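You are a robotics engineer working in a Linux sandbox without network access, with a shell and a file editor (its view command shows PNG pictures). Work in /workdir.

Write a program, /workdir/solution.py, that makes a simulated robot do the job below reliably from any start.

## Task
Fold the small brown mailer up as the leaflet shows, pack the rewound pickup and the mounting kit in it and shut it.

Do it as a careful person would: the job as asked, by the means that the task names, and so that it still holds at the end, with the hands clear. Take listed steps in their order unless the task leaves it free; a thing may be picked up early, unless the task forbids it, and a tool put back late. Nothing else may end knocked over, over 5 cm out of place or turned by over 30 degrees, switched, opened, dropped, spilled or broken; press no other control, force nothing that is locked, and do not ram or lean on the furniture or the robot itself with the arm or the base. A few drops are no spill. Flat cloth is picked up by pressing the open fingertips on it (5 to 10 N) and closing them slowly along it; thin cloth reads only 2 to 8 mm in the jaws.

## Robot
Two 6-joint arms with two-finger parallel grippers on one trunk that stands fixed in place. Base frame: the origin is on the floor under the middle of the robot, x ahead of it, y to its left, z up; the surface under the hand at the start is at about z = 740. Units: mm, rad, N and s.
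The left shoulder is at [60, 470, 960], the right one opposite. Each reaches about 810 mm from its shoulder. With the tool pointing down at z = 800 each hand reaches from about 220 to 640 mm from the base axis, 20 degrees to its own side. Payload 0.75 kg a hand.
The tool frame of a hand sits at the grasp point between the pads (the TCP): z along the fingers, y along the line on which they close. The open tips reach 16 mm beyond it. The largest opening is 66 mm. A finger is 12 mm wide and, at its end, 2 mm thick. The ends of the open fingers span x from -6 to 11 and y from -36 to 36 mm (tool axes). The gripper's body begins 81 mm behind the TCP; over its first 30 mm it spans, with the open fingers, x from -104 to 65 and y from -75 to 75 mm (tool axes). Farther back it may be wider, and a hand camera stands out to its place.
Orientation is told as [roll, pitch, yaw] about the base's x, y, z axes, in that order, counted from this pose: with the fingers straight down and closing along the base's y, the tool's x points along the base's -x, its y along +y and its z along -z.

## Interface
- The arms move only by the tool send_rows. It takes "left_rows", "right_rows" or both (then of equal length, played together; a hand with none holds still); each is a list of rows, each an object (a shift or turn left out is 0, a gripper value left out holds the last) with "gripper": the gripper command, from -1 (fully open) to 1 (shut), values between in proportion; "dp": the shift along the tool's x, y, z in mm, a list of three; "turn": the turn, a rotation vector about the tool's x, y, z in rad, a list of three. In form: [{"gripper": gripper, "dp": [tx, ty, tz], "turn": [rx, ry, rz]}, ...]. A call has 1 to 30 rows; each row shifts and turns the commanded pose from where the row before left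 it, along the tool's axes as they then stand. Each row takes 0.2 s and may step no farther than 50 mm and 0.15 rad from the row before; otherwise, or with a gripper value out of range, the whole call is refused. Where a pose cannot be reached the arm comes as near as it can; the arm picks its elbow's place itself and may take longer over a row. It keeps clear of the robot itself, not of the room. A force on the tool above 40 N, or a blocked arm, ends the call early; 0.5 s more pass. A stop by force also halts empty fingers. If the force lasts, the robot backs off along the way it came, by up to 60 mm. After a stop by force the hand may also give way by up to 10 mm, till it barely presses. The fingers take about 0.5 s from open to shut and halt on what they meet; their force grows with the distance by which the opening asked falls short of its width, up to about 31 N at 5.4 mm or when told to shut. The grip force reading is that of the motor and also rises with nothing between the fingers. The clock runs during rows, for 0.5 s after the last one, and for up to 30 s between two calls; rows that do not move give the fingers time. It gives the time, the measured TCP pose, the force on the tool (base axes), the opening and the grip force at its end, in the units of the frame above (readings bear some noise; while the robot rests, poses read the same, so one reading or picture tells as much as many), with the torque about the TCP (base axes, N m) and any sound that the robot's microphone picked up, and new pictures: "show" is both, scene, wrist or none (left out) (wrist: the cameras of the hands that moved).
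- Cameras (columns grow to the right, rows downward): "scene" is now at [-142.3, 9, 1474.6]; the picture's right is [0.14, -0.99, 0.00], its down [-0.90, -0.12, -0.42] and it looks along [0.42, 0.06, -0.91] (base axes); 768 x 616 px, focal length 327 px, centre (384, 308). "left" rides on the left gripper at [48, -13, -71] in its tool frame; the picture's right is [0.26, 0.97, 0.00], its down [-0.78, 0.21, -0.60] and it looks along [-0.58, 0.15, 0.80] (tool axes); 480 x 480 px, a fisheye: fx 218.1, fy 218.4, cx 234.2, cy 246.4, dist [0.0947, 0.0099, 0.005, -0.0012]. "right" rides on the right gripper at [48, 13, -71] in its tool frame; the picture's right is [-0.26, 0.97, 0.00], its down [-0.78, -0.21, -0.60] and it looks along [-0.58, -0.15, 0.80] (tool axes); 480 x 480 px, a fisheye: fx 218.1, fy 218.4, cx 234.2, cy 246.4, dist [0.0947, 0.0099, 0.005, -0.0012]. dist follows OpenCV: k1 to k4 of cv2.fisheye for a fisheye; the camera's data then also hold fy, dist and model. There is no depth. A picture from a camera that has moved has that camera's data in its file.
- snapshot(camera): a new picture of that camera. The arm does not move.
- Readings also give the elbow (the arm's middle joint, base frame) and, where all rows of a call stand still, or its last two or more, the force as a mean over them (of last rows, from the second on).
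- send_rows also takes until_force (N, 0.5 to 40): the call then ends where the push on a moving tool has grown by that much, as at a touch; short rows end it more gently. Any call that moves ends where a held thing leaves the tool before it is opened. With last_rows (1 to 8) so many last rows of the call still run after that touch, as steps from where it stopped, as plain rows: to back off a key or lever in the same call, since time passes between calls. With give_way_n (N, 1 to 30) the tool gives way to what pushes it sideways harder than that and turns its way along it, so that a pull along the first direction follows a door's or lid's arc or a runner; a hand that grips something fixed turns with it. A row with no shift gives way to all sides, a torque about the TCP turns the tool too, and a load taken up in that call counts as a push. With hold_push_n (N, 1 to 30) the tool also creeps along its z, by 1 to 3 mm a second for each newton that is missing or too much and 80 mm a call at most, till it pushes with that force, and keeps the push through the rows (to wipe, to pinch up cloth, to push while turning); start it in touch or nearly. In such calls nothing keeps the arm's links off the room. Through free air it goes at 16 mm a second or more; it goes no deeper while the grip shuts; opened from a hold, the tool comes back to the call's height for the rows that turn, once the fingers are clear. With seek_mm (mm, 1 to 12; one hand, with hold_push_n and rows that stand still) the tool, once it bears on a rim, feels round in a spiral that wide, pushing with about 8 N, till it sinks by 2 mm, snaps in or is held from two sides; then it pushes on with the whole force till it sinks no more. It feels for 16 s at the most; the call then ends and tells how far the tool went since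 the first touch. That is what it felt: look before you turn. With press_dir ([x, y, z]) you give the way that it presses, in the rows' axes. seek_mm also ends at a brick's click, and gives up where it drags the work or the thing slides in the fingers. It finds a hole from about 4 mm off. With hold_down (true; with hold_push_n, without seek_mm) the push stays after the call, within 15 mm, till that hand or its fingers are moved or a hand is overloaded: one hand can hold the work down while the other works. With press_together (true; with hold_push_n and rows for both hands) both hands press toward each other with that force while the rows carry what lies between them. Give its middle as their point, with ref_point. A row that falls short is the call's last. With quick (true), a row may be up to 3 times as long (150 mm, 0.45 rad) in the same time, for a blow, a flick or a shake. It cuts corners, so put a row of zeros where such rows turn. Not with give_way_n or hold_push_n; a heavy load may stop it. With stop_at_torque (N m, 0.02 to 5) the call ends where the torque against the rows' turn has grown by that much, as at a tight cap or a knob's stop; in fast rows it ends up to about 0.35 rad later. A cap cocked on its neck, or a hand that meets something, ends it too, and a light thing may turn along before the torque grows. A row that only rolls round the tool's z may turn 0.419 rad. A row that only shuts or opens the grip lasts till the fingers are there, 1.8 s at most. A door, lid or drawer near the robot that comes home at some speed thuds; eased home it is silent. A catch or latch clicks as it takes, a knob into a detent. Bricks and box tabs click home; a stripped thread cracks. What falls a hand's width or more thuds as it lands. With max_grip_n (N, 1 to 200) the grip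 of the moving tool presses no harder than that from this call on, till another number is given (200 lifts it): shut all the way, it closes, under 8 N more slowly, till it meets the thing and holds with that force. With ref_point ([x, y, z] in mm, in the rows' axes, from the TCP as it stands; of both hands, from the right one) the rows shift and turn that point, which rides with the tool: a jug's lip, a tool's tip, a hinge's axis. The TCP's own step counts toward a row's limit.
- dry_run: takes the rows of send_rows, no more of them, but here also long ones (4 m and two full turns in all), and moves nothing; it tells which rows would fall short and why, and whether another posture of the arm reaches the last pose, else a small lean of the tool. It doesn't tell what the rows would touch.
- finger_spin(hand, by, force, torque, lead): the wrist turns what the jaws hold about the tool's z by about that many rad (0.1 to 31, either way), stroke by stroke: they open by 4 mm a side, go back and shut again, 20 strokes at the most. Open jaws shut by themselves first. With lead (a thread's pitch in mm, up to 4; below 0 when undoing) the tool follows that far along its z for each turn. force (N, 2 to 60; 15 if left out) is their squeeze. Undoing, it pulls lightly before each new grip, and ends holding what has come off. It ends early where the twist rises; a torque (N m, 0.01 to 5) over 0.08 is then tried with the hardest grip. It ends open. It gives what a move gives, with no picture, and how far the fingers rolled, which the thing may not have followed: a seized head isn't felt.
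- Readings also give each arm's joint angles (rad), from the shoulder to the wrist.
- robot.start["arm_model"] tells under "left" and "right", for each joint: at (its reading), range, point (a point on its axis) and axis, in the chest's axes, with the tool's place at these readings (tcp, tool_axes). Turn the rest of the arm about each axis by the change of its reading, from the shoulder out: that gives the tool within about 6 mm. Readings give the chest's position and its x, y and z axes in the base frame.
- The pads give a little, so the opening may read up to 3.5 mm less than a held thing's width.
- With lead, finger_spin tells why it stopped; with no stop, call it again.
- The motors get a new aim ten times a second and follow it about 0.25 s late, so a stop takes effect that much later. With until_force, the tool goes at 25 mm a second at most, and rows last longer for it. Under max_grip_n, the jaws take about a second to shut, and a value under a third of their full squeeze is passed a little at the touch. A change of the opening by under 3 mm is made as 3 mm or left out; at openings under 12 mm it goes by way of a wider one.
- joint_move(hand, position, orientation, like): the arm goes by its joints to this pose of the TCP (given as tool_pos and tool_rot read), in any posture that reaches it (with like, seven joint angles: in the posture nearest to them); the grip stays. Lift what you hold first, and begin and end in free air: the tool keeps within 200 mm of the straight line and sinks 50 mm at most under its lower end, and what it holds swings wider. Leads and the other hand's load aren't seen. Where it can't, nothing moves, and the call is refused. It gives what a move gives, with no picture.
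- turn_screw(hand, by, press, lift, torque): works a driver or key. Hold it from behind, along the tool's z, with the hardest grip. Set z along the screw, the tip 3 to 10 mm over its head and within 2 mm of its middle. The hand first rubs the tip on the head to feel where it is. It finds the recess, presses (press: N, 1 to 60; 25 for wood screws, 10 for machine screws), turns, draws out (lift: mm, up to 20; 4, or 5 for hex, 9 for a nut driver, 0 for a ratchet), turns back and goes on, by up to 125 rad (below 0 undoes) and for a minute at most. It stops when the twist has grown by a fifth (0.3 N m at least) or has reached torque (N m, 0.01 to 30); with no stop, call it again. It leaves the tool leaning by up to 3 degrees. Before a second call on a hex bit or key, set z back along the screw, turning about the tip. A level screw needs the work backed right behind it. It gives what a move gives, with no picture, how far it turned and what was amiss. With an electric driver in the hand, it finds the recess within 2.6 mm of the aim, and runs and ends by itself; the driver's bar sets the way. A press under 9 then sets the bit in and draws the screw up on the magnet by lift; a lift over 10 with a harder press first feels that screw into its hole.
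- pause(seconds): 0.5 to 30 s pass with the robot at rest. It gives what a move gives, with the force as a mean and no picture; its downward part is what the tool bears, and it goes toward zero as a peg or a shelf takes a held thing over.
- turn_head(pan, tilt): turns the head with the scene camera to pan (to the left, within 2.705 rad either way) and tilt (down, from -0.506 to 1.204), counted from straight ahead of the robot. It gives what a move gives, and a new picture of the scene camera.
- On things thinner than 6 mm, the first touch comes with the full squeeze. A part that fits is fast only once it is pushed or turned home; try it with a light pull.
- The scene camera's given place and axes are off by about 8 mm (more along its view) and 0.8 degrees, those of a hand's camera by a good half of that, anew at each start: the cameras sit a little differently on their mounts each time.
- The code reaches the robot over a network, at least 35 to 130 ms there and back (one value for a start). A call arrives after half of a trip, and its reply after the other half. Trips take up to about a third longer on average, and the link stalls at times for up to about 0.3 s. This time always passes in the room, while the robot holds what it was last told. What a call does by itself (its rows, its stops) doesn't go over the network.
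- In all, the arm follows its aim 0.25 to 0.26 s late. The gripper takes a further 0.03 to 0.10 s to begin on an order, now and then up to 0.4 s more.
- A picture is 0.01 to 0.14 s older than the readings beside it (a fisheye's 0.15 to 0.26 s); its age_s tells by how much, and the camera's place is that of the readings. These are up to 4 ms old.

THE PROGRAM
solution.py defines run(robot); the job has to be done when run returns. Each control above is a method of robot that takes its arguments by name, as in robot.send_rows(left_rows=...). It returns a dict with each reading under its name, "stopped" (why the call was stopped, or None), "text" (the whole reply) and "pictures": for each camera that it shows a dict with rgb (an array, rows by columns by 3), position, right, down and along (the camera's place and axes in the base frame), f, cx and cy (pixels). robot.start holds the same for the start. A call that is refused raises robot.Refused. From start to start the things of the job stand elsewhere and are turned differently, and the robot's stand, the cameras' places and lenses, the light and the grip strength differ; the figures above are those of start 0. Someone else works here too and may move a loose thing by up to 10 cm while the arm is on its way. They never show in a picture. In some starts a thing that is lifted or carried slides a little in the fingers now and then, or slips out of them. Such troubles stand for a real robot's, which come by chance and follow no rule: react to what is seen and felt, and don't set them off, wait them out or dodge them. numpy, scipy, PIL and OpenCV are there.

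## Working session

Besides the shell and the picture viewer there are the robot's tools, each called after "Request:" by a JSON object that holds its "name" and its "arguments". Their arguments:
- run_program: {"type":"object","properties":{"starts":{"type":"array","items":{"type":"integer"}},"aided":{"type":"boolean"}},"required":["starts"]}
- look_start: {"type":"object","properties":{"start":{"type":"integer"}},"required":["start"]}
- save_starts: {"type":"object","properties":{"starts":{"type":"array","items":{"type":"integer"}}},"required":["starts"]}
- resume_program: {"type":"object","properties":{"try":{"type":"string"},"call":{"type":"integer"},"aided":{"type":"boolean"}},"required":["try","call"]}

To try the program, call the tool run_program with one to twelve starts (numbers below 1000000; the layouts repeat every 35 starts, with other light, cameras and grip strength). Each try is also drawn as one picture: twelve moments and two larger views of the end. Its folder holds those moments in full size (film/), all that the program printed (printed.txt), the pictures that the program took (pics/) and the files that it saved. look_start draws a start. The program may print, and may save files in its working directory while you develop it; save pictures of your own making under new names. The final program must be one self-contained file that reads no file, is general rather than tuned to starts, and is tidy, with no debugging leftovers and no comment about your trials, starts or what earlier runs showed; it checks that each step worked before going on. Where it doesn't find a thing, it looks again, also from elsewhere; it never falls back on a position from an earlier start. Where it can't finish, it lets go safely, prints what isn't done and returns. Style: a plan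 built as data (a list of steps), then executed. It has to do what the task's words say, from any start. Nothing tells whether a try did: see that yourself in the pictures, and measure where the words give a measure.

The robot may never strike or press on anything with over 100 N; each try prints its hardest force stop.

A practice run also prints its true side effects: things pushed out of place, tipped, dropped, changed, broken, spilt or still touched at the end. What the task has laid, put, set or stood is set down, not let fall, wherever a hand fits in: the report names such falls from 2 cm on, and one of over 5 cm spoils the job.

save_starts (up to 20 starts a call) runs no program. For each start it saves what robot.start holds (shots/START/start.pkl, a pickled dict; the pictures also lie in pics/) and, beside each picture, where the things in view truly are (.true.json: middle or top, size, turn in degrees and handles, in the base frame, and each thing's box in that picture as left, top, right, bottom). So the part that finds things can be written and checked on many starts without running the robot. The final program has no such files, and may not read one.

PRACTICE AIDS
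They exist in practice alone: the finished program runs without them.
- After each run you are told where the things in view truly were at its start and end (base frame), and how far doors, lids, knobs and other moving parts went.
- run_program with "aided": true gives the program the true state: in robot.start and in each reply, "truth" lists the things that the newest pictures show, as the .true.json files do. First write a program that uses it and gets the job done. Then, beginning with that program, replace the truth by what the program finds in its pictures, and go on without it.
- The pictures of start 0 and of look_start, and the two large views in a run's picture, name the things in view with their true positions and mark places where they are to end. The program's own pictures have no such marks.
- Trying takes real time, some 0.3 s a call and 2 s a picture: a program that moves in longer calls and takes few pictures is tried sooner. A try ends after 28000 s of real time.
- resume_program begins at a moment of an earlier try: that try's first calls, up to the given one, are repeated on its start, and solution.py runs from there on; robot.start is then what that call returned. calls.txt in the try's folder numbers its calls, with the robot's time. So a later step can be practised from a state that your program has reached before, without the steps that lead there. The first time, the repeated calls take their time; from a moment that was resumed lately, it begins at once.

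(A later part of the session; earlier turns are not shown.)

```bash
    wing = hand + " wing"

    def P(angle):
        along, behind = OUT * cos(angle) - BACK * sin(angle), OUT * sin(angle) + BACK * cos(angle)
        hinge = vec(72, 51.5 + 94 * cos(job.fold("back")) + 35 * -sin(job.fold("lid")) - 2 - 3 * cos(angle) * (angle > 10), 94)
        return put(job, hand, hinge + along * 31 + behind * (2.5 + 4.5 * abs(cos(angle))), lean(58), -BACK)

    ready(job, hand, -BACK)
    hold_front(job, OTHER[hand], x)
    job.look(hand, shift=5)
    for far in (160, 168):
        if job.fold(wing) > 72:
            return
        start = min(job.fold(wing), 55) - 30
        job.travel(hand, drawn_back(P(start), 60), grip=1)
        job.follow(hand, [P(start)], step=12)
        job.expect(wing, 60, 28)
        job.follow(hand, [P(angle) for angle in np.linspace(start, far, 14)[1:]], step=8)
        job.wait(SET_TIME)
        job.follow(hand, [P(angle) for angle in np.linspace(far, 75, 6)] + [drawn_back(P(75), 70)], step=15)
        job.expect("lid", job.fold("lid"), 4)
        inspect(job, hand, -BACK)
    need(job.fold(wing) > 65, "the wing didn't stay in")


def grasp(job, name, force):
    """Takes a thing by its long sides, the hand leaning as it must to get past the lid."""
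    hand, arm, thing = "right", job.arms["right"], THINGS[name]
    floor, jaw = THINGS["board"].height, thing.width + 26

    def grips(place):
        for s in (1, -1):
            along = on_table(*place)[:3, 0] * s
            yield at(aim(along * sin(20) - EZ * cos(20), along), (*place[:2], TABLE + floor + 5))

    park(job, hand)
    place = find(job, name, job.places["board"], 170, floor)
    choices = [A for A in grips(place) if arm.can_take(A, 20)]
    need(choices, "the %s is out of reach" % name)
    A = max(choices, key=lambda A: A[:3, 0] @ vec(1, 0.3, 0))
    job.travel(hand, moved(A, EZ * 60), grip=jaws(jaw))
    place, fit = job.spot(job.shoot(hand)[0], name, place, 12, 0.2, floor)
    need(fit > thing.enough * 0.8, "the %s has moved" % name)
    A = min(grips(place), key=lambda B: gap(A, B)[1])
    job.follow(hand, [moved(A, EZ * 20), A], step=8)
    job.settle(hand)
    job.play({}, {hand: 1}, rest=5, max_grip_n=force)
    need(abs(arm.opening - thing.width) < 6, "the jaws missed the %s" % name)
    job.follow(hand, [moved(A, EZ * 75)], step=15)


def pack(job, name, X, force):
    hand, thing = "right", THINGS[name]
    ready(job, hand, -BACK)
    park(job, "left")
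    job.look(hand, shift=5)
    grasp(job, name, force)
    B = put(job, hand, (X, 5, 8), lean(0, -20), BACK)
    via = [moved(B, own(job, hand, shift)) for shift in ((130 - X, -50, 80), (0, -50, 78), (0, -3, 76))]
    job.travel(hand, via[0])
    job.follow(hand, via[1:], step=25)
    job.follow(hand, [moved(B, EZ * 10)], step=10)
    job.settle(hand)
    job.follow(hand, [moved(B, -EZ * 1.5)], step=4)
    job.play({}, {hand: jaws(thing.width + 9)}, rest=2, max_grip_n=200)
    job.follow(hand, [moved(B, EZ * 25), moved(B, own(job, hand, (0, -15, 66))), via[1], via[0]], step=20)
    job.done.add(name)
    job.places.pop(name)


def fold_tuck(job, x):
    """Pinches the tuck flap from the side, bends it square and brings the lid part of the way down."""
    hand = "left"

    def P(lid, tuck, deep=9):
        way = lambda angle: vec(0, cos(job.fold("back") + angle), sin(job.fold("back") + angle))
        point = vec(66 - deep, 51.5, 1.5) + way(0) * 58.9 + way(lid) * 99.7 + way(lid + tuck) * 27
        return put(job, hand, point, way(lid + tuck) * sin(10) - OUT * cos(10), way(lid + tuck))

    if job.attempt:
        ready(job, hand, -BACK)
        hold_front(job, "right", x)
        job.look(hand, shift=5)
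    lid, tuck = job.fold("lid"), job.fold("tuck")
    if tuck > 40:
        return
    job.travel(hand, P(lid, tuck, -60), grip=jaws(30))
    job.follow(hand, [P(lid, tuck)], step=10)
    job.settle(hand)
    job.play({}, {hand: 1}, rest=3)
    job.expect("lid", 18, 12)
    job.expect("tuck", 35, 20)
    job.follow(hand, [P(lid + (15 - lid) * t, tuck + (90 - tuck) * t) for t in np.linspace(0.09, 1, 11)], step=8)
    let_go(job, "right")
    job.follow(hand, [P(angle, 90) for angle in np.linspace(20, 50, 7)], step=6)
    job.wait(4)
    job.follow(hand, [P(angle, 25 + 1.3 * angle) for angle in np.linspace(46, 26, 4)], step=8)
    job.play({}, {hand: jaws(16)}, rest=1)
    job.follow(hand, [P(26, 59, -50)], step=12)
    ready(job, "right", -OUT)
    job.look(*SIDE, shift=6)
    need(job.fold("tuck") > 35, "the tuck flap didn't stay bent")


def shut_lid(job):
    """With one hand behind the box, the other cages the lid's front corner and steers the flap inside."""
    hand, hinge, cage = "left", vec(-26, 51, 60.4), 41
    along, normal = lambda t: vec(0, -sin(t), cos(t)), lambda t: vec(0, cos(t), sin(t))

    def P(Y, z, lid):
        tip = vec(hinge[0], Y, z)
        tilt = next((t for t in range(60) if (tip + normal(t) * cage - hinge) @ normal(lid) > 0), 60)
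        return put(job, hand, tip, lean(max(8, 18 - tilt / 2), -tilt), OUT, -BACK, cage)

    Q = lambda Y, z: put(job, hand, (hinge[0], Y, z), lean(12, -8), OUT, BACK, 60)
    if job.attempt:
        inspect(job, hand, -BACK, shift=8)
    if job.fold("lid") > 85:
        return
    ready(job, "right", -OUT)
    path = backstop_path(job, "right")
    job.travel("right", path[0], grip=1)
    job.holds["right"] = "back wall"
    job.follow("right", path[1:], step=15)
    job.look(hand, shift=4)
    lid = job.fold("lid") + job.fold("back") - 88
    _, Y, z = hinge + along(lid) * 99.7 + along(lid + job.fold("tuck")) * 32
    job.travel(hand, moved(P(Y, z + 25, lid), own(job, hand, OUT) * 130), grip=jaws(cage))
    job.follow(hand, [P(Y, z + 25, lid)], step=35)
    job.expect("lid", 55, 18)
    job.expect("tuck", 72, 10)
    steering = ((-39, 123, 39), (-38, 106, 44), (-33, 96, 48), (-34, 83, 57), (-36, 75, 67), (-50, 71, 76))
    for waypoint in [(Y, z, lid)] + [waypoint for waypoint in steering if waypoint[1] < z]:
        job.follow(hand, [P(*waypoint)], step=4)
    job.follow(hand, [Q(-16, 71)], step=2, grip=jaws(60), ramp=True)
    job.follow(hand, [Q(-17, 60)], step=4)
    job.relax(hand, -EZ * 12)
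    job.wait(SET_TIME)
    job.follow(hand, [Q(-17, 130)], step=12)
    job.expect("lid", 75, 18)
    job.expect("tuck", 85, 8)
    ready(job, hand, OUT)
    ready(job, "right", OUT)
    job.look(*SIDE, shift=8)
    need(job.fold("lid") > 85, "the lid didn't stay shut")


def clear_boards_place(job):
    """Pushes the shut box to the left, out of the board's way."""
    hand = "right"
    for _ in range(3):
        short = job.board_home[1] + 205 - job.box[1, 3]
        if short < 5:
            return
        park(job, "left")
        P = lambda X, z: put(job, hand, (X, 0, z), lean(35), -OUT)
        job.travel(hand, P(115, 70), grip=jaws(60))
        job.follow(hand, [P(100, 25)], step=15)
        job.follow(hand, [P(80 - short, 25)], step=10)
        job.follow(hand, [P(100 - short, 30), P(160 - short, 110)], step=25)
        job.tracker.x[:2] += own(job, hand, -OUT * (short + 5))[:2]
        job.look(hand, shift=12)


def put_board_back(job):
    shift_board(job, job.board_home, 18)


def stand_clear(job):
    for hand in SIDE:
        park(job, hand)
    job.look()
    need(job.fold("lid") > 85, "the lid has come open")
E
cat > f/plan.py <<'E'


PLAN = [
    ("find the mailer and the board", survey),
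    ("measure the left arm", calibrate, "left"),
    ("measure the right arm", calibrate, "right"),
    ("slide the board aside", set_board_aside),
    ("bring the blank between the hands", centre_blank),
    ("measure the right arm over the blank", calibrate, "right"),
    ("measure the left arm over the blank", calibrate, "left"),
    ("bend up the back wall's ear", lift_ear, "back"),
    ("raise the back wall", raise_wall, "back"),
    ("bend up the front wall's ear", lift_ear, "front"),
    ("raise the front wall", raise_wall, "front"),
    ("fold in the left front ear", fold_ear, "left", "front"),
    ("fold in the left back ear", fold_ear, "left", "back"),
    ("square the back wall", square_wall, "back"),
    ("square the front wall", square_wall, "front"),
    ("bend up the left side", lift_side, "left"),
    ("roll and lock the left side", roll_side, "left"),
    ("fold in the right front ear", fold_ear, "right", "front"),
    ("fold in the right back ear", fold_ear, "right", "back"),
    ("bend up the right side", lift_side, "right"),
    ("roll and lock the right side", roll_side, "right"),
    ("fold in the right wing", fold_wing, "right", 385),
    ("pack the mounting kit", pack, "kit", -21, 8),
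    ("pack the pickup", pack, "pickup", 27, 12),
    ("fold in the left wing", fold_wing, "left", 365),
    ("bend the tuck flap", fold_tuck, 365),
    ("shut the lid", shut_lid),
    ("make room for the board", clear_boards_place),
    ("slide the board back", put_board_back),
    ("take the hands away", stand_clear),
]


def stand_down(job):
    """Frees both hands, the working one first, and takes them up from the table."""
    for hand in sorted(SIDE, key=lambda hand: hand in job.holds):
        arm = job.arms[hand]
        try:
            if hand in job.holds:
                let_go(job, hand)
            elif apply(arm.now(), TIP)[2] < TABLE + 100 or arm.opening < 5:
                job.relax(hand)
                job.play({}, {hand: jaws(min(max(arm.opening + 8, 18), 66))}, rest=1, max_grip_n=200)
                job.follow(hand, [drawn_back(moved(arm.goal, EZ * 15), 75)], step=15)
            job.sync(hand)
        except (Setback, job.robot.Refused):
            continue


def carry_out(job, skill, details):
    """Tries a step up to three times; gives what went wrong, or None."""
    for job.attempt in range(3):
        try:
            return skill(job, *details)
        except (Setback, job.robot.Refused) as setback:
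            trouble = str(setback)
            stand_down(job)
    return trouble


def run(robot):
    job = Job(robot)
    for number, (_, skill, *details) in enumerate(PLAN):
        trouble = carry_out(job, skill, details)
        if trouble:
            print("Gave up: %s. Not done: %s." % (trouble, "; ".join(step[0] for step in PLAN[number:])))
            return
    print("The mailer is folded, packed and shut.")
E
sed -i 's/self.locked = set()/self.done = set()/' f/job.py
cat > f/dev.py <<'E'


import pickle, base64, sys, traceback


def short(n):
    return ''.join(w[0] for w in n.split()) if ' ' in n else n


def tname(n):
    return n.replace('small brown mailer', '').replace(' wall', '').replace(' lid', ' ' if 'wing' in n else ' lid').replace(' flap', '').strip().replace('  ', ' ')


def true_box(truth):
    t = truth['']
    piv = {'front': (0, -51.5), 'back': (0, 51.5), 'left outer': (-83.2, 0), 'right outer': (83.2, 0)}
    A, B = [(0, 0)], [t['centre'][:2]]
    yaws = [math.radians(t['yaw'])]
    for n, p in piv.items():
        u = truth.get(n)
        if u and u['call'] == t['call']:
            A.append(p), B.append(u['pivot'][:2])
            yaws.append(yaws[0] + wrap(math.atan2(u['axis'][1], u['axis'][0]) - math.atan2(PANELS[n][2][1], PANELS[n][2][0]) - yaws[0]))
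    R = rot(EZ, (yaws[0] + np.mean(yaws[1:] or yaws)) / 2)
    return pose(R, [*(np.array(B) - np.array(A) @ R[:2, :2].T).mean(0), 740])


I_ = lambda v: ' '.join('%.0f' % x for x in v)
RIGFUN = ('play', 'trace', 'follow', 'travel', 'relax', 'settle', 'wait', 'take', 'sync', 'shoot', 'look', 'where', 'inspect', 'spot', 'update')


class DevJob(Job):
    def __init__(self, robot):
        Job.__init__(self, robot)
        self.log, self.out = [], open('out.txt', 'w')
        self.truth, self.calls, self.step, self.gauge, self.shown, self.moving = {}, 0, 0, np.eye(4), {}, ()
        self.see(robot.start)
        if STATE and robot.start.get('time', 1) > 0:
            d, arms, tr = pickle.loads(base64.b64decode(STATE))
            self.__dict__.update(d)
            for h in SIDE:
                self.arms[h].__dict__.update(arms[h])
            self.tracker.x, self.tracker.P = tr
        inner = self.tracker.update

        def update(shots, tries=1):
            prior = self.tracker.state()
            share = inner(shots, tries)
            self.log.append(dict(kind='update', n=self.calls, prior=prior, post=self.tracker.state(), shots=[s.n for s in shots], tries=tries, share=share, step=self.step,
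                                 truth=dict(self.truth), gauge=self.gauge))
            if '' in self.truth:
                if self.step in (0, 1, 2, 5, 6) and share > .55 and gap(self.box, true_box(self.truth))[0] < 30:
                    self.gauge = self.box @ inv(true_box(self.truth))
                D = inv(self.gauge @ true_box(self.truth)) @ self.box
                sd = np.sqrt(np.diag(self.tracker.P))[FOLDS]
                bad = ['%s %.0f/%.0f~%.0f' % (short(n), self.fold(n), t['now'], sd[NAMES.index(n)]) for n, t in self.truth.items()
                       if n in NAMES and 'now' in t and t['call'] > self.calls - 4 and abs(self.fold(n) - t['now']) > 3.5]
                self.say('L %3d %s %s share %.2f off %.1f %.1f %.1f°' % (self.calls, self.where(), ''.join(s.name[0] for s in shots), share, *D[:2, 3], math.degrees(rotvec(D[:3, :3])[2])), *bad)
            else:
                self.say('L %3d %s share %.2f' % (self.calls, self.where(), share), I_(self.tracker.x[:3] * (1, 1, 57.3)), *['%s=%.0f' % (short(n), self.fold(n)) for n in NAMES if abs(self.fold(n)) > 5])
            return share
        self.tracker.update = update

    def where(self):
        f = sys._getframe(1)
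        while f.f_code.co_name in RIGFUN:
            f = f.f_back
        return '%s:%d' % (f.f_code.co_name, f.f_lineno - f.f_code.co_firstlineno)

    def state(self):
        d = {k: v for k, v in self.__dict__.items() if k not in ('robot', 'arms', 'tracker', 'log', 'out', 'reply')}
        return pickle.dumps((d, {h: a.__dict__ for h, a in self.arms.items()}, self.tracker.state()))

    def say(self, *a):
        print(*a, file=self.out, flush=True)

    def see(self, r):
        for t in r.get('truth') or []:
            self.truth[tname(t['name'])] = dict(t, call=self.calls)

    def play(self, commands, grips=None, **k):
        self.moving = list(dict.fromkeys([*commands, *(grips or {})]))
        Job.play(self, commands, grips, **k)

    def take(self, reply):
        Job.take(self, reply)
        self.calls += 1
        self.see(reply)
        d = {k: v for k, v in reply.items() if k not in ('pictures', 'truth')}
        d.update(kind='move', n=self.calls, step=self.step, where=self.where(), cmd={h: a.command.copy() for h, a in self.arms.items()}, box=self.box, truth=dict(self.truth), gauge=self.gauge,
                 goal={h: a.goal.copy() for h, a in self.arms.items()}, now={h: a.now() for h, a in self.arms.items()})
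        self.log.append(d)
        extra = [l[:150] for l in reply['text'].split('\n') if not l.startswith(('left', 'right', 'chest', 'head', 'truth', 'time', 'stop'))]
        if reply['stopped'] or extra:
            self.say('!!', self.calls, self.where(), (reply['stopped'] or '')[:120], extra)
        M = self.gauge @ true_box(self.truth) if '' in self.truth else self.box
        ang = {n: t['now'] for n, t in self.truth.items() if abs(t.get('now', 0) - self.shown.get(n, 0)) > 2.5}
        for h in self.moving[-1:] or ([None] if ang else []):
            self.shown.update(ang)
            s = '  %3d %s' % (self.calls, self.where())
            if h:
                a = self.arms[h]
                s += ' %s at %s err %s F %s op %.0f' % (h[0], I_(apply(inv(M) @ a.now(), TIP)), I_(M[:3, :3].T @ (apply(a.now(), TIP) - apply(a.goal, TIP))), I_(M[:3, :3].T @ a.force), a.opening)
            self.say(s, '|', *['%s=%.0f' % (short(k), v) for k, v in sorted(ang.items())], '|', I_(M[:2, 3]), '%.0f' % math.degrees(math.atan2(M[1, 0], M[0, 0])), self.truth.get('', {}).get('tilt') or '')
        self.moving = ()

    def shoot(self, *cameras):
        self.wait(0.6)
        shots = []
        for name in cameras:
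            r = self.robot.snapshot(camera=name)
            self.calls += 1
            self.see(r)
            shots.append(Shot(name, r['pictures'][name], self.arms))
            shots[-1].n = self.calls
            self.log.append(dict(kind='shot', n=self.calls, step=self.step, where=self.where(), name=name, pic=r['pictures'][name], arms={h: dict(a.__dict__) for h, a in self.arms.items()},
                                 x=self.tracker.x.copy(), truth=dict(self.truth), gauge=self.gauge))
        return shots

    def spot(self, shot, name, centre, reach, turn=math.pi / 2, floor=0.0):
        place, fit = Job.spot(self, shot, name, centre, reach, turn, floor)
        t = self.truth.get({'kit': 'mounting kit', 'pickup': 'rewound pickup', 'board': 'order board'}[name])
        self.log.append(dict(kind='spot', n=shot.n, name=name, args=(centre, reach, turn, floor), place=place, fit=fit, step=self.step))
        self.say('S %3d %s %s %s fit %.2f at %s' % (self.calls, self.where(), name, shot.name, fit, I_(place * (1, 1, 57.3))),
                 *(['off', I_(place[:2] - apply(self.gauge, t['centre'])[:2]), '%.0f' % math.degrees(wrap(2 * (place[2] - math.radians(t['yaw']))) / 2), 'age', self.calls - t['call']] if t else []))
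        return place, fit


def run(robot):
    job = DevJob(robot)
    try:
        while job.step < min(len(PLAN), STOP):
            what, skill, *details = PLAN[job.step]
            job.say('--', job.step, what, 'from call', job.calls, 't', job.reply.get('time'))
            for job.attempt in range(ATTEMPTS):
                try:
                    skill(job, *details)
                    break
                except (Setback, robot.Refused) as e:
                    job.say('XX', job.calls, str(e)[:200])
                    job.shoot('scene', 'left', 'right')
                    stand_down(job)
            else:
                job.say('XX GAVE UP')
                return
            job.step += 1
            job.log.append(dict(kind='state', call=job.calls, state=job.state(), step=job.step))
        job.say('-- END', job.calls, 't', job.reply.get('time'), *['%s %s %s' % (n[-3:], I_(apply(inv(true_box(job.truth)), job.truth[n]['centre'])), job.truth[n]['tilt']) for n in ('mounting kit', 'rewound pickup') if n in job.truth])
    except Exception:
        job.say('XX CRASH', traceback.format_exc())
    finally:
        pickle.dump(job.log, open('log.pkl', 'wb'))
E
cat > mk <<'E'
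#!/usr/bin/env python3
"""mk [final] [-r RUN_startN STEP] [-s STOP] [-a ATTEMPTS]: builds solution.py from f/; -r embeds the state before that step and prints the call for resume_program"""
import sys, pickle, glob, base64, py_compile
a = sys.argv[1:]; state = None
opt = lambda k, d: int(a[a.index(k) + 1]) if k in a else d
if '-r' in a:
    i = a.index('-r'); run = sorted(glob.glob('/workdir/runs/' + a[i + 1]))[0]
    d = [d for d in pickle.load(open(run + '/log.pkl', 'rb')) if d['kind'] == 'state' and d['step'] == int(a[i + 2])][-1]
    state = d['state']; print('resume', run.split('/')[-1], d['call'])
s = ''.join(open('/workdir/f/%s.py' % f).read() for f in 'kin cam model body arm track job skills plan'.split())
if 'final' not in a:
    s += open('/workdir/f/dev.py').read() + '\nSTATE = %r\nSTOP, ATTEMPTS = %d, %d\n' % (base64.b64encode(state) if state else None, opt('-s', 99), opt('-a', 3))
open('/workdir/solution.py', 'w').write(s); py_compile.compile('/workdir/solution.py', doraise=True)
E
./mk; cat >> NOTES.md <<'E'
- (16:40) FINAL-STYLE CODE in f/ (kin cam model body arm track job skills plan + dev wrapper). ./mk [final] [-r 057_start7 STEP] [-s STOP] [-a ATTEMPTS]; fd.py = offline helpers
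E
python3 -m pyflakes solution.py 2>&1 | head; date
```

```text
python3.13: No module named pyflakes
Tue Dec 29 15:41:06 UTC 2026
```

```bash
cd /workdir && ls && wc -l f/*.py && cat mk && cat f/kin.py f/cam.py f/model.py
```

```text
__pycache__
an1.py
an2.py
an3.py
an4.py
an5.py
dev.py
dry
f
fd.py
feas.py
fits.pkl
fits2.pkl
flatfit.py
geo.py
mk
o
pics
pics.py
runs
sc.py
shots
side.py
solution.py
src
start0
tr.py
v
  227 f/arm.py
   26 f/body.py
   44 f/cam.py
  152 f/dev.py
   98 f/job.py
  119 f/kin.py
   37 f/model.py
   71 f/plan.py
  689 f/skills.py
  297 f/track.py
 1760 total
#!/usr/bin/env python3
"""mk [final] [-r RUN_startN STEP] [-s STOP] [-a ATTEMPTS]: builds solution.py from f/; -r embeds the state before that step and prints the call for resume_program"""
import sys, pickle, glob, base64, py_compile
a = sys.argv[1:]; state = None
opt = lambda k, d: int(a[a.index(k) + 1]) if k in a else d
if '-r' in a:
    i = a.index('-r'); run = sorted(glob.glob('/workdir/runs/' + a[i + 1]))[0]
    d = [d for d in pickle.load(open(run + '/log.pkl', 'rb')) if d['kind'] == 'state' and d['step'] == int(a[i + 2])][-1]
    state = d['state']; print('resume', run.split('/')[-1], d['call'])
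s = ''.join(open('/workdir/f/%s.py' % f).read() for f in 'kin cam model body arm track job skills plan'.split())
if 'final' not in a:
    s += open('/workdir/f/dev.py').read() + '\nSTATE = %r\nSTOP, ATTEMPTS = %d, %d\n' % (base64.b64encode(state) if state else None, opt('-s', 99), opt('-a', 3))
open('/workdir/solution.py', 'w').write(s); py_compile.compile('/workdir/solution.py', doraise=True)
import itertools
import math
from collections import namedtuple

import cv2
import numpy as np

TABLE = 740.0
SIDE = {"left": 1.0, "right": -1.0}
UPPER = math.hypot(60.0, 300.0)
CRANK = math.atan2(60.0, 300.0)
FOREARM = 300.0
HAND = 199.8
LOW = np.array([-3.054, -1.815, 0.035, -3.054, -1.832, -3.054])
HIGH = np.array([3.054, 1.221, 3.106, 3.054, 2.199, 3.054])
EX, EY, EZ = np.eye(3)


def vec(*a):
    return np.array(a, float)


def unit(v):
    v = np.asarray(v, float)
    return v / (np.linalg.norm(v) + 1e-12)


def rot(axis, angle=1.0):
    return cv2.Rodrigues(np.asarray(axis, float) * angle)[0]


def rotvec(R):
    v = vec(R[2, 1] - R[1, 2], R[0, 2] - R[2, 0], R[1, 0] - R[0, 1]) / 2
    s, c = np.linalg.norm(v), (np.trace(R) - 1) / 2
    if s < 1e-6 and c < 0:
        return cv2.Rodrigues(R)[0].ravel()
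    return v * (math.atan2(s, c) / s) if s > 1e-12 else v


def pose(R=None, p=None):
    T = np.eye(4)
    if R is not None:
        T[:3, :3] = R
    if p is not None:
        T[:3, 3] = p
    return T


def inv(T):
    return pose(T[:3, :3].T, -T[:3, :3].T @ T[:3, 3])


def apply(T, p):
    return np.asarray(p, float) @ T[:3, :3].T + T[:3, 3]


def moved(T, shift):
    return pose(T[:3, :3], T[:3, 3] + shift)


def on_table(x, y, yaw):
    return pose(rot(EZ, yaw), (x, y, TABLE))


def wrap(a):
    return (a + math.pi) % (2 * math.pi) - math.pi


def read_pose(reply, hand):
    r, p, y = reply[hand + "_tool_rot"]
    R = rot(EZ, y) @ rot(EY, p) @ rot(EX, r) @ np.diag([-1.0, 1.0, -1.0])
    return pose(R, reply[hand + "_tool_pos"])


def read_joints(reply, hand):
    q = np.delete(np.array(reply[hand + "_joint angles"], float), 2)
    q[[0, 3, 5]] *= -SIDE[hand]
    return q


def shoulder(hand):
    return vec(60.0, 470.0 * SIDE[hand], 960.0)


def chain(hand, q):
    """The tool's pose, and each joint's axis and a point on it."""
    R1 = rot(EZ, q[0])
    s = shoulder(hand)
    elbow = s + R1 @ vec(math.sin(q[1] + CRANK), 0, math.cos(q[1] + CRANK)) * UPPER
    R3 = R1 @ rot(EY, q[1] + q[2])
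    wrist = elbow + R3[:, 2] * FOREARM
    R4 = R3 @ rot(EZ, q[3])
    R = R4 @ rot(EY, q[4]) @ rot(EZ, q[5])
    axes = np.array([EZ, R1[:, 1], R1[:, 1], R3[:, 2], R4[:, 1], R[:, 2]])
    return pose(R, wrist + R[:, 2] * HAND), axes, np.array([s, s, elbow, wrist, wrist, wrist])


def fk(hand, q):
    return chain(hand, q)[0]


def jacobian(hand, q):
    T, axes, points = chain(hand, q)
    return np.vstack([np.cross(axes, T[:3, 3] - points).T, axes.T])


def ik(hand, T, near=None):
    """Joint angles for a tool pose, elbow up; they may lie outside the joints' ranges."""
    w = T[:3, 3] - T[:3, 2] * HAND - shoulder(hand)
    r, d = math.hypot(w[0], w[1]), np.linalg.norm(w)
    bend = math.acos(np.clip((d * d - UPPER ** 2 - FOREARM ** 2) / (2 * UPPER * FOREARM), -1, 1))
    lean = math.atan2(r, w[2]) - math.atan2(FOREARM * math.sin(bend), UPPER + FOREARM * math.cos(bend))
    q = np.zeros(6)
    q[:3] = math.atan2(w[1], w[0]), lean - CRANK, bend + CRANK
    M = (rot(EZ, q[0]) @ rot(EY, q[1] + q[2])).T @ T[:3, :3]
    q[3:] = math.atan2(M[1, 2], M[0, 2]), math.acos(np.clip(M[2, 2], -1, 1)), math.atan2(M[2, 1], -M[2, 0])
    if near is not None:
        q[5] = near[5] + wrap(q[5] - near[5])
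    return q


class View:
    """A picture with its camera; T places the camera (x right, y down, z along)."""

    def __init__(self, pic):
        self.rgb = np.ascontiguousarray(pic["rgb"])
        U, _, Vt = np.linalg.svd(np.column_stack([pic["right"], pic["down"], pic["along"]]))
        self.T = pose(U @ Vt, pic["position"])
        self.f = vec(pic["f"], pic.get("fy", pic["f"]))
        self.c = vec(pic["cx"], pic["cy"])
        self.dist = pic.get("dist")

    def pixels(self, P):
        """Pixels of points given in the camera's own frame."""
        P = np.asarray(P, float)
        if self.dist is None:
            return P[..., :2] / np.maximum(P[..., 2:], 1e-3) * self.f + self.c
        r = np.hypot(P[..., 0], P[..., 1]) + 1e-9
        a = np.minimum(np.arctan2(r, P[..., 2]), 1.6)
        k, s = self.dist, a * a
        a = a * (1 + s * (k[0] + s * (k[1] + s * (k[2] + s * k[3]))))
        return P[..., :2] * (a / r)[..., None] * self.f + self.c

    def project(self, P, T=None):
        return self.pixels(apply(inv(self.T if T is None else T), P))

    def within(self, uv):
        size = vec(*self.rgb.shape[1::-1])
        inside = ((uv > 5) & (uv < size - 6)).all(-1)
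        return inside if self.dist is None else inside & (np.linalg.norm(uv - self.c, axis=-1) < 250)

    def rays(self, uv):
        """Unit rays through pixels, in the camera's own frame."""
        m = (np.asarray(uv, float) - self.c) / self.f
        r = np.linalg.norm(m, axis=-1) + 1e-9
        if self.dist is None:
            a = np.arctan(r)
        else:
            k, a = self.dist, r.copy()
            for _ in range(12):
                s = a * a
                a = r / (1 + s * (k[0] + s * (k[1] + s * (k[2] + s * k[3]))))
        return np.concatenate([m * (np.sin(a) / r)[..., None], np.cos(a)[..., None]], axis=-1)


# The blank in its own frame: origin under the base's middle, X to the right, Y toward the lid.
CARD = 3.0


def mirrored(half):
    return half + [(-x, y) for x, y in half[::-1]]


def cut_out():
    """name: (parent, point on the crease, crease axis, outline)."""
    notch = [(10 * math.cos(a), -110.3 + 10 * math.sin(a)) for a in np.radians([0, 30, 60])]
    corner = [(47 + 19 * math.cos(a), 242.5 + 19 * math.sin(a)) for a in np.radians([0, 22, 45, 68, 90])]
    panels = {
        "base": (None, (0, 0), (1, 0), mirrored([(83.2, -51.5), (83.2, 51.5)])),
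        "front": ("base", (0, -51.5), (-1, 0), mirrored(notch[::-1] + [(80, -110.3), (80, -51.5)])),
        "back": ("base", (0, 51.5), (1, 0), mirrored([(80, 51.5), (80, 110.4)])),
        "lid": ("back", (0, 110.4), (1, 0), mirrored([(72, 110.4), (72, 210.1)])),
        "tuck": ("lid", (0, 210.1), (1, 0), mirrored([(66, 210.1)] + corner)),
    }
    ear = [(80, 54.2), (122, 54.2), (126, 58), (126, 92), (102, 106.2), (80, 107.6)]
    wing = [(72, 113), (79, 113.6), (88, 118), (97, 124.5), (107, 135.5), (114, 145), (120.3, 155),
            (120.3, 185), (72, 202)]
    for side, s in (("left", -1), ("right", 1)):
        for name, parent, x, outline in (
                ("outer", "base", 83.2, [(83.2, -52.3), (141.6, -52.3), (141.6, 52.3), (83.2, 52.3)]),
                ("top", side + " outer", 142.3, [(141.6, -48.3), (149, -48.3), (149, 48.3), (141.6, 48.3)]),
                ("inner", side + " top", 149, [(149, -48.3), (205.7, -45.3), (205.7, 45.3), (149, 48.3)]),
                ("back ear", "back", 80, ear),
                ("front ear", "front", 80, [(x, -y) for x, y in ear[::-1]]),
                ("wing", "lid", 72, wing)):
            panels[side + " " + name] = (parent, (s * x, 0), (0, -s), [(s * x, y) for x, y in outline[::s]])
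    return panels


PANELS = cut_out()
```

```bash
cd /workdir && cat f/body.py f/arm.py
```

```text
def hull_boxes(hand, opening):
    """The gripper as boxes in the tool frame: (low corner, high corner)."""
    y = 13 * -SIDE[hand]
    boxes = [((-36, -75, -111), (18, 75, -81)), ((-30, -32, -215), (26, 32, -111)), ((-104, -22, -140), (-30, 22, -94)),
             ((18, y - 11, -100), (65, y + 11, -68))]
    for s in (-1, 1):
        for h0, h1 in ((0, 8), (8, 20), (20, 35), (35, 55), (55, 75), (75, 97)):
            h = (h0 + h1) / 2
            ys = sorted((s * opening / 2, s * (opening / 2 + min(1.5 + .44 * h, 40))))
            boxes.append(((-2.6 - .13 * h, ys[0], 16 - h1), (8.4 + .2 * h, ys[1], 16 - h0)))
    return np.array(boxes, float)


def hull_corners(hand):
    return np.array([corner for box in hull_boxes(hand, 66)[:4] for corner in itertools.product(*box.T)])


def frames(M, folds):
    """Where each panel of the flat blank lies, for its creases' angles in degrees."""
    F = {}
    for (name, (parent, point, axis, _)), angle in zip(PANELS.items(), folds):
        p, R = vec(*point, CARD / 2), rot(vec(*axis, 0), math.radians(angle))
        F[name] = F[parent] @ pose(R, p - R @ p) if parent else M
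    return np.array(list(F.values()))


LAG = vec(0.003, 0.0095, 0.0075, 0.002, 0.0035, 0.002)
LAG_BY_LOAD = vec(0.0, 0.00125, 0.0, 0.0, 0.0, 0.0)
SAG = vec(0.0, 0.0029, 0.002, 0.009, 0.007, 0.0)
STIFF = vec(130.0, 185.0, 400.0, 90.0, 110.0, 20.0)
EASY_LOW = vec(-2.9, -1.7, 0.35, -2.9, 0.2, -2.99)
PLATE_FRONT, PLATE_TOP = 170.0, 833.0
TIP = vec(2.9, 0.0, 16.0)


def weight_torque(hand, q):
    T, axes, points = chain(hand, q)
    links = ((0.8, (points[1] + points[2]) / 2, 2), (0.9, (points[2] + points[3]) / 2, 3),
             (0.9, points[3] + T[:3, 2] * 90, 5))
    torque = np.zeros(6)
    for mass, at, n in links:
        lever = at - points[:n]
        torque[:n] += mass * 9.81e-3 * (axes[:n, 1] * lever[:, 0] - axes[:n, 0] * lever[:, 1])
    return torque


def aim(z, x):
    """Axes of a tool that points along z, with its x as near to x as can be."""
    z = unit(z)
    x = unit(np.asarray(x, float) - z * np.dot(x, z))
    return np.column_stack([x, np.cross(z, x), z])


def at(R, point, tip=TIP):
    return pose(R, np.asarray(point, float) - R @ tip)


def blend(A, B, t):
    w = rotvec(A[:3, :3].T @ B[:3, :3])
    return pose(A[:3, :3] @ rot(w, t), A[:3, 3] + (B[:3, 3] - A[:3, 3]) * t)


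def gap(A, B):
    return np.linalg.norm(A[:3, 3] - B[:3, 3]), np.linalg.norm(rotvec(A[:3, :3].T @ B[:3, :3]))


def line(A, B, step, turn=0.1):
    d, a = gap(A, B)
    n = max(1, math.ceil(max(d / step, a / turn)))
    return [blend(A, B, (i + 1) / n) for i in range(n)]


class Arm:
    """One arm: what its readings truly mean, and which commands bring it where it is wanted."""

    def __init__(self, hand, start):
        self.hand = hand
        self.offset = np.zeros(6)
        self.shift = np.zeros(3)
        self.read(start)
        self.command = read_pose(start, hand)
        self.mount = inv(self.command) @ View(start["pictures"][hand]).T
        self.goal = self.now()
        self.grip = -1.0

    def read(self, reply):
        self.q = ik(self.hand, read_pose(reply, self.hand), read_joints(reply, self.hand))
        self.opening = reply[self.hand + "_opening"]
        self.force = vec(*reply[self.hand + "_contact_force"])

    def correct(self, offset, shift):
        q = self.joints(self.goal)
        self.offset, self.shift = offset, shift
        self.goal = self.true_pose(q)

    def true_pose(self, q):
        return moved(fk(self.hand, q + self.offset), self.shift)

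    def now(self):
        return self.true_pose(self.q)

    def joints(self, T):
        q = ik(self.hand, moved(T, -self.shift)) - self.offset
        q[5] = wrap(q[5])
        return q

    def can_take(self, T, margin=25.0):
        """Whether the arm reaches a pose at ease, with the gripper clear of the robot's base plate."""
        q = self.joints(T)
        if gap(self.true_pose(q), T)[0] > 1 or np.any(q < EASY_LOW) or np.any(q > HIGH - 0.06):
            return False
        corners = apply(T, hull_corners(self.hand))
        return np.maximum(corners[:, 0] - PLATE_FRONT, corners[:, 2] - PLATE_TOP).min() > margin

    def lag(self, q):
        return LAG + LAG_BY_LOAD * np.abs(weight_torque(self.hand, q))

    def strain(self):
        """How far each joint lies short of its command, the weight's part aside."""
        return wrap(ik(self.hand, self.command) - self.q) + SAG * weight_torque(self.hand, self.q)

    def commands(self, path, push=None, lead=1.0):
        """Commanded poses along a path: each joint is led by its friction, and by a wanted push."""
        before, out = self.q, []
        side = np.clip(self.strain() / self.lag(self.q), -1, 1)
        for T in path:
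            q = self.joints(T)
            side = np.clip(side + (q - before) / (LAG * 0.15), -1, 1)
            c = q + self.lag(q) * side * lead - SAG * weight_torque(self.hand, q)
            if push is not None:
                c += jacobian(self.hand, q)[:3].T @ push * 1e-3 / STIFF
            out.append(fk(self.hand, np.clip(c, LOW + 0.005, HIGH - 0.005)))
            before = q
        return out


class Setback(Exception):
    """A step didn't go as it should."""


def need(condition, complaint):
    if not condition:
        raise Setback(complaint)


class Rig:
    def __init__(self, robot):
        self.robot = robot
        self.reply = robot.start
        self.arms = {hand: Arm(hand, robot.start) for hand in SIDE}
        self.clicks = 0

    def take(self, reply):
        self.reply = reply
        self.clicks += sum(row.count("click") for row in reply["text"].splitlines() if row.startswith("heard"))
        for arm in self.arms.values():
            arm.read(reply)

    def wait(self, seconds):
        self.take(self.robot.pause(seconds=seconds))

    def sync(self, hand, T=None):
        """A move by the joints, after which the commanded pose is known."""
        arm = self.arms[hand]
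        q = arm.q if T is None else arm.joints(T)
        C = fk(hand, q)
        R = C[:3, :3] @ np.diag([-1.0, 1.0, -1.0])
        angles = [math.atan2(R[2, 1], R[2, 2]), -math.asin(R[2, 0]), math.atan2(R[1, 0], R[0, 0])]
        like = np.insert(q * np.where([1, 0, 0, 1, 0, 1], -SIDE[hand], 1), 2, 0.0)
        arm.command, arm.goal = C, arm.true_pose(q)
        self.take(self.robot.joint_move(hand=hand, position=C[:3, 3].tolist(), orientation=angles,
                                        like=like.tolist()))

    def play(self, commands, grips=None, rest=0, ramp=False, **options):
        """Sends each hand through its commanded poses, together."""
        grips = grips or {}
        hands = list(dict.fromkeys([*commands, *grips]))
        count = max([len(c) for c in commands.values()] + [1])
        poses = {h: [self.arms[h].command] for h in hands}
        for i in range(count):
            ends = {h: commands[h][min(i, len(commands[h]) - 1)] if h in commands else poses[h][-1] for h in hands}
            parts = max(len(line(poses[h][-1], ends[h], 49.0, 0.147)) for h in hands)
            for h in hands:
                poses[h] += [blend(poses[h][-1], ends[h], (k + 1) / parts) for k in range(parts)]
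        moving = len(poses[hands[0]]) - 1
        ramps = {h: np.linspace(self.arms[h].grip if ramp else g, g, moving + 1)[1:] for h, g in grips.items()}
        for h in hands:
            poses[h] += [poses[h][-1]] * rest
        for first in range(0, len(poses[hands[0]]) - 1, 30):
            rows = {}
            for h in hands:
                part = poses[h][first:first + 31]
                steps = [inv(A) @ B for A, B in zip(part, part[1:])]
                rows[h + "_rows"] = [{"dp": D[:3, 3].tolist(), "turn": rotvec(D[:3, :3]).tolist()} for D in steps]
                for row, grip in zip(rows[h + "_rows"], ramps.get(h, [])[first:]):
                    self.arms[h].grip = row["gripper"] = float(grip)
                self.arms[h].command = part[-1]
            self.take(self.robot.send_rows(**rows, **options))
            if self.reply["stopped"]:
                for arm in self.arms.values():
                    if arm.hand in hands or "measured" in self.reply["stopped"]:
                        arm.command, arm.goal = read_pose(self.reply, arm.hand), arm.now()
                raise Setback("a move was stopped: " + self.reply["stopped"])

    def trace(self, paths, push=None, grips=None, **options):
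        """Sends each hand along its path of true tool poses."""
        for hand, path in paths.items():
            self.arms[hand].goal = path[-1]
        self.play({h: self.arms[h].commands(path, push) for h, path in paths.items()}, grips, **options)

    def follow(self, hand, poses, step=12.0, push=None, grip=None, **options):
        """Straight lines through true tool poses."""
        path = [self.arms[hand].goal]
        for T in poses:
            path += line(path[-1], T, step)
        self.trace({hand: path[1:]}, push, None if grip is None else {hand: grip}, **options)

    def travel(self, hand, T, grip=None):
        """Through free air, joint by joint."""
        arm = self.arms[hand]
        a, b = arm.q, arm.joints(T)
        n = max(len(line(arm.now(), T, 42.0, 0.135)), math.ceil(abs(b[5] - a[5]) / 0.135))
        path = [arm.true_pose(a + (b - a) * (i + 1) / n) for i in range(n - 1)] + [T]
        self.trace({hand: path}, None, None if grip is None else {hand: grip})
        if np.abs(arm.strain()).max() > 0.06:
            self.wait(0.5)
            if np.abs(arm.strain()).max() > 0.05:
                self.sync(hand)
                self.follow(hand, [T])

    def relax(self, hand, push=None):
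        """Commands the place where the arm stands, so that it presses with the given push only."""
        arm = self.arms[hand]
        arm.goal = arm.now()
        self.play({hand: arm.commands([arm.goal], push, lead=0.0)})

    def settle(self, hand, within=1.2, tries=3):
        """Takes out what is left between the tool and its goal."""
        arm = self.arms[hand]
        for _ in range(tries):
            if np.linalg.norm(apply(arm.now(), TIP) - apply(arm.goal, TIP)) < within:
                return
            miss = arm.joints(arm.goal) - arm.q
            strain, lag = arm.strain(), arm.lag(arm.q)
            turning = (miss * strain < 0.3 * lag * np.abs(miss)) & (np.abs(miss) > 0.0015)
            step = miss + np.where(turning, np.sign(miss) * lag * 0.9 - strain, 0)
            self.play({hand: [fk(hand, ik(hand, arm.command) + step)]})


def jaws(opening):
    return 1.0 - opening / 33.0
```

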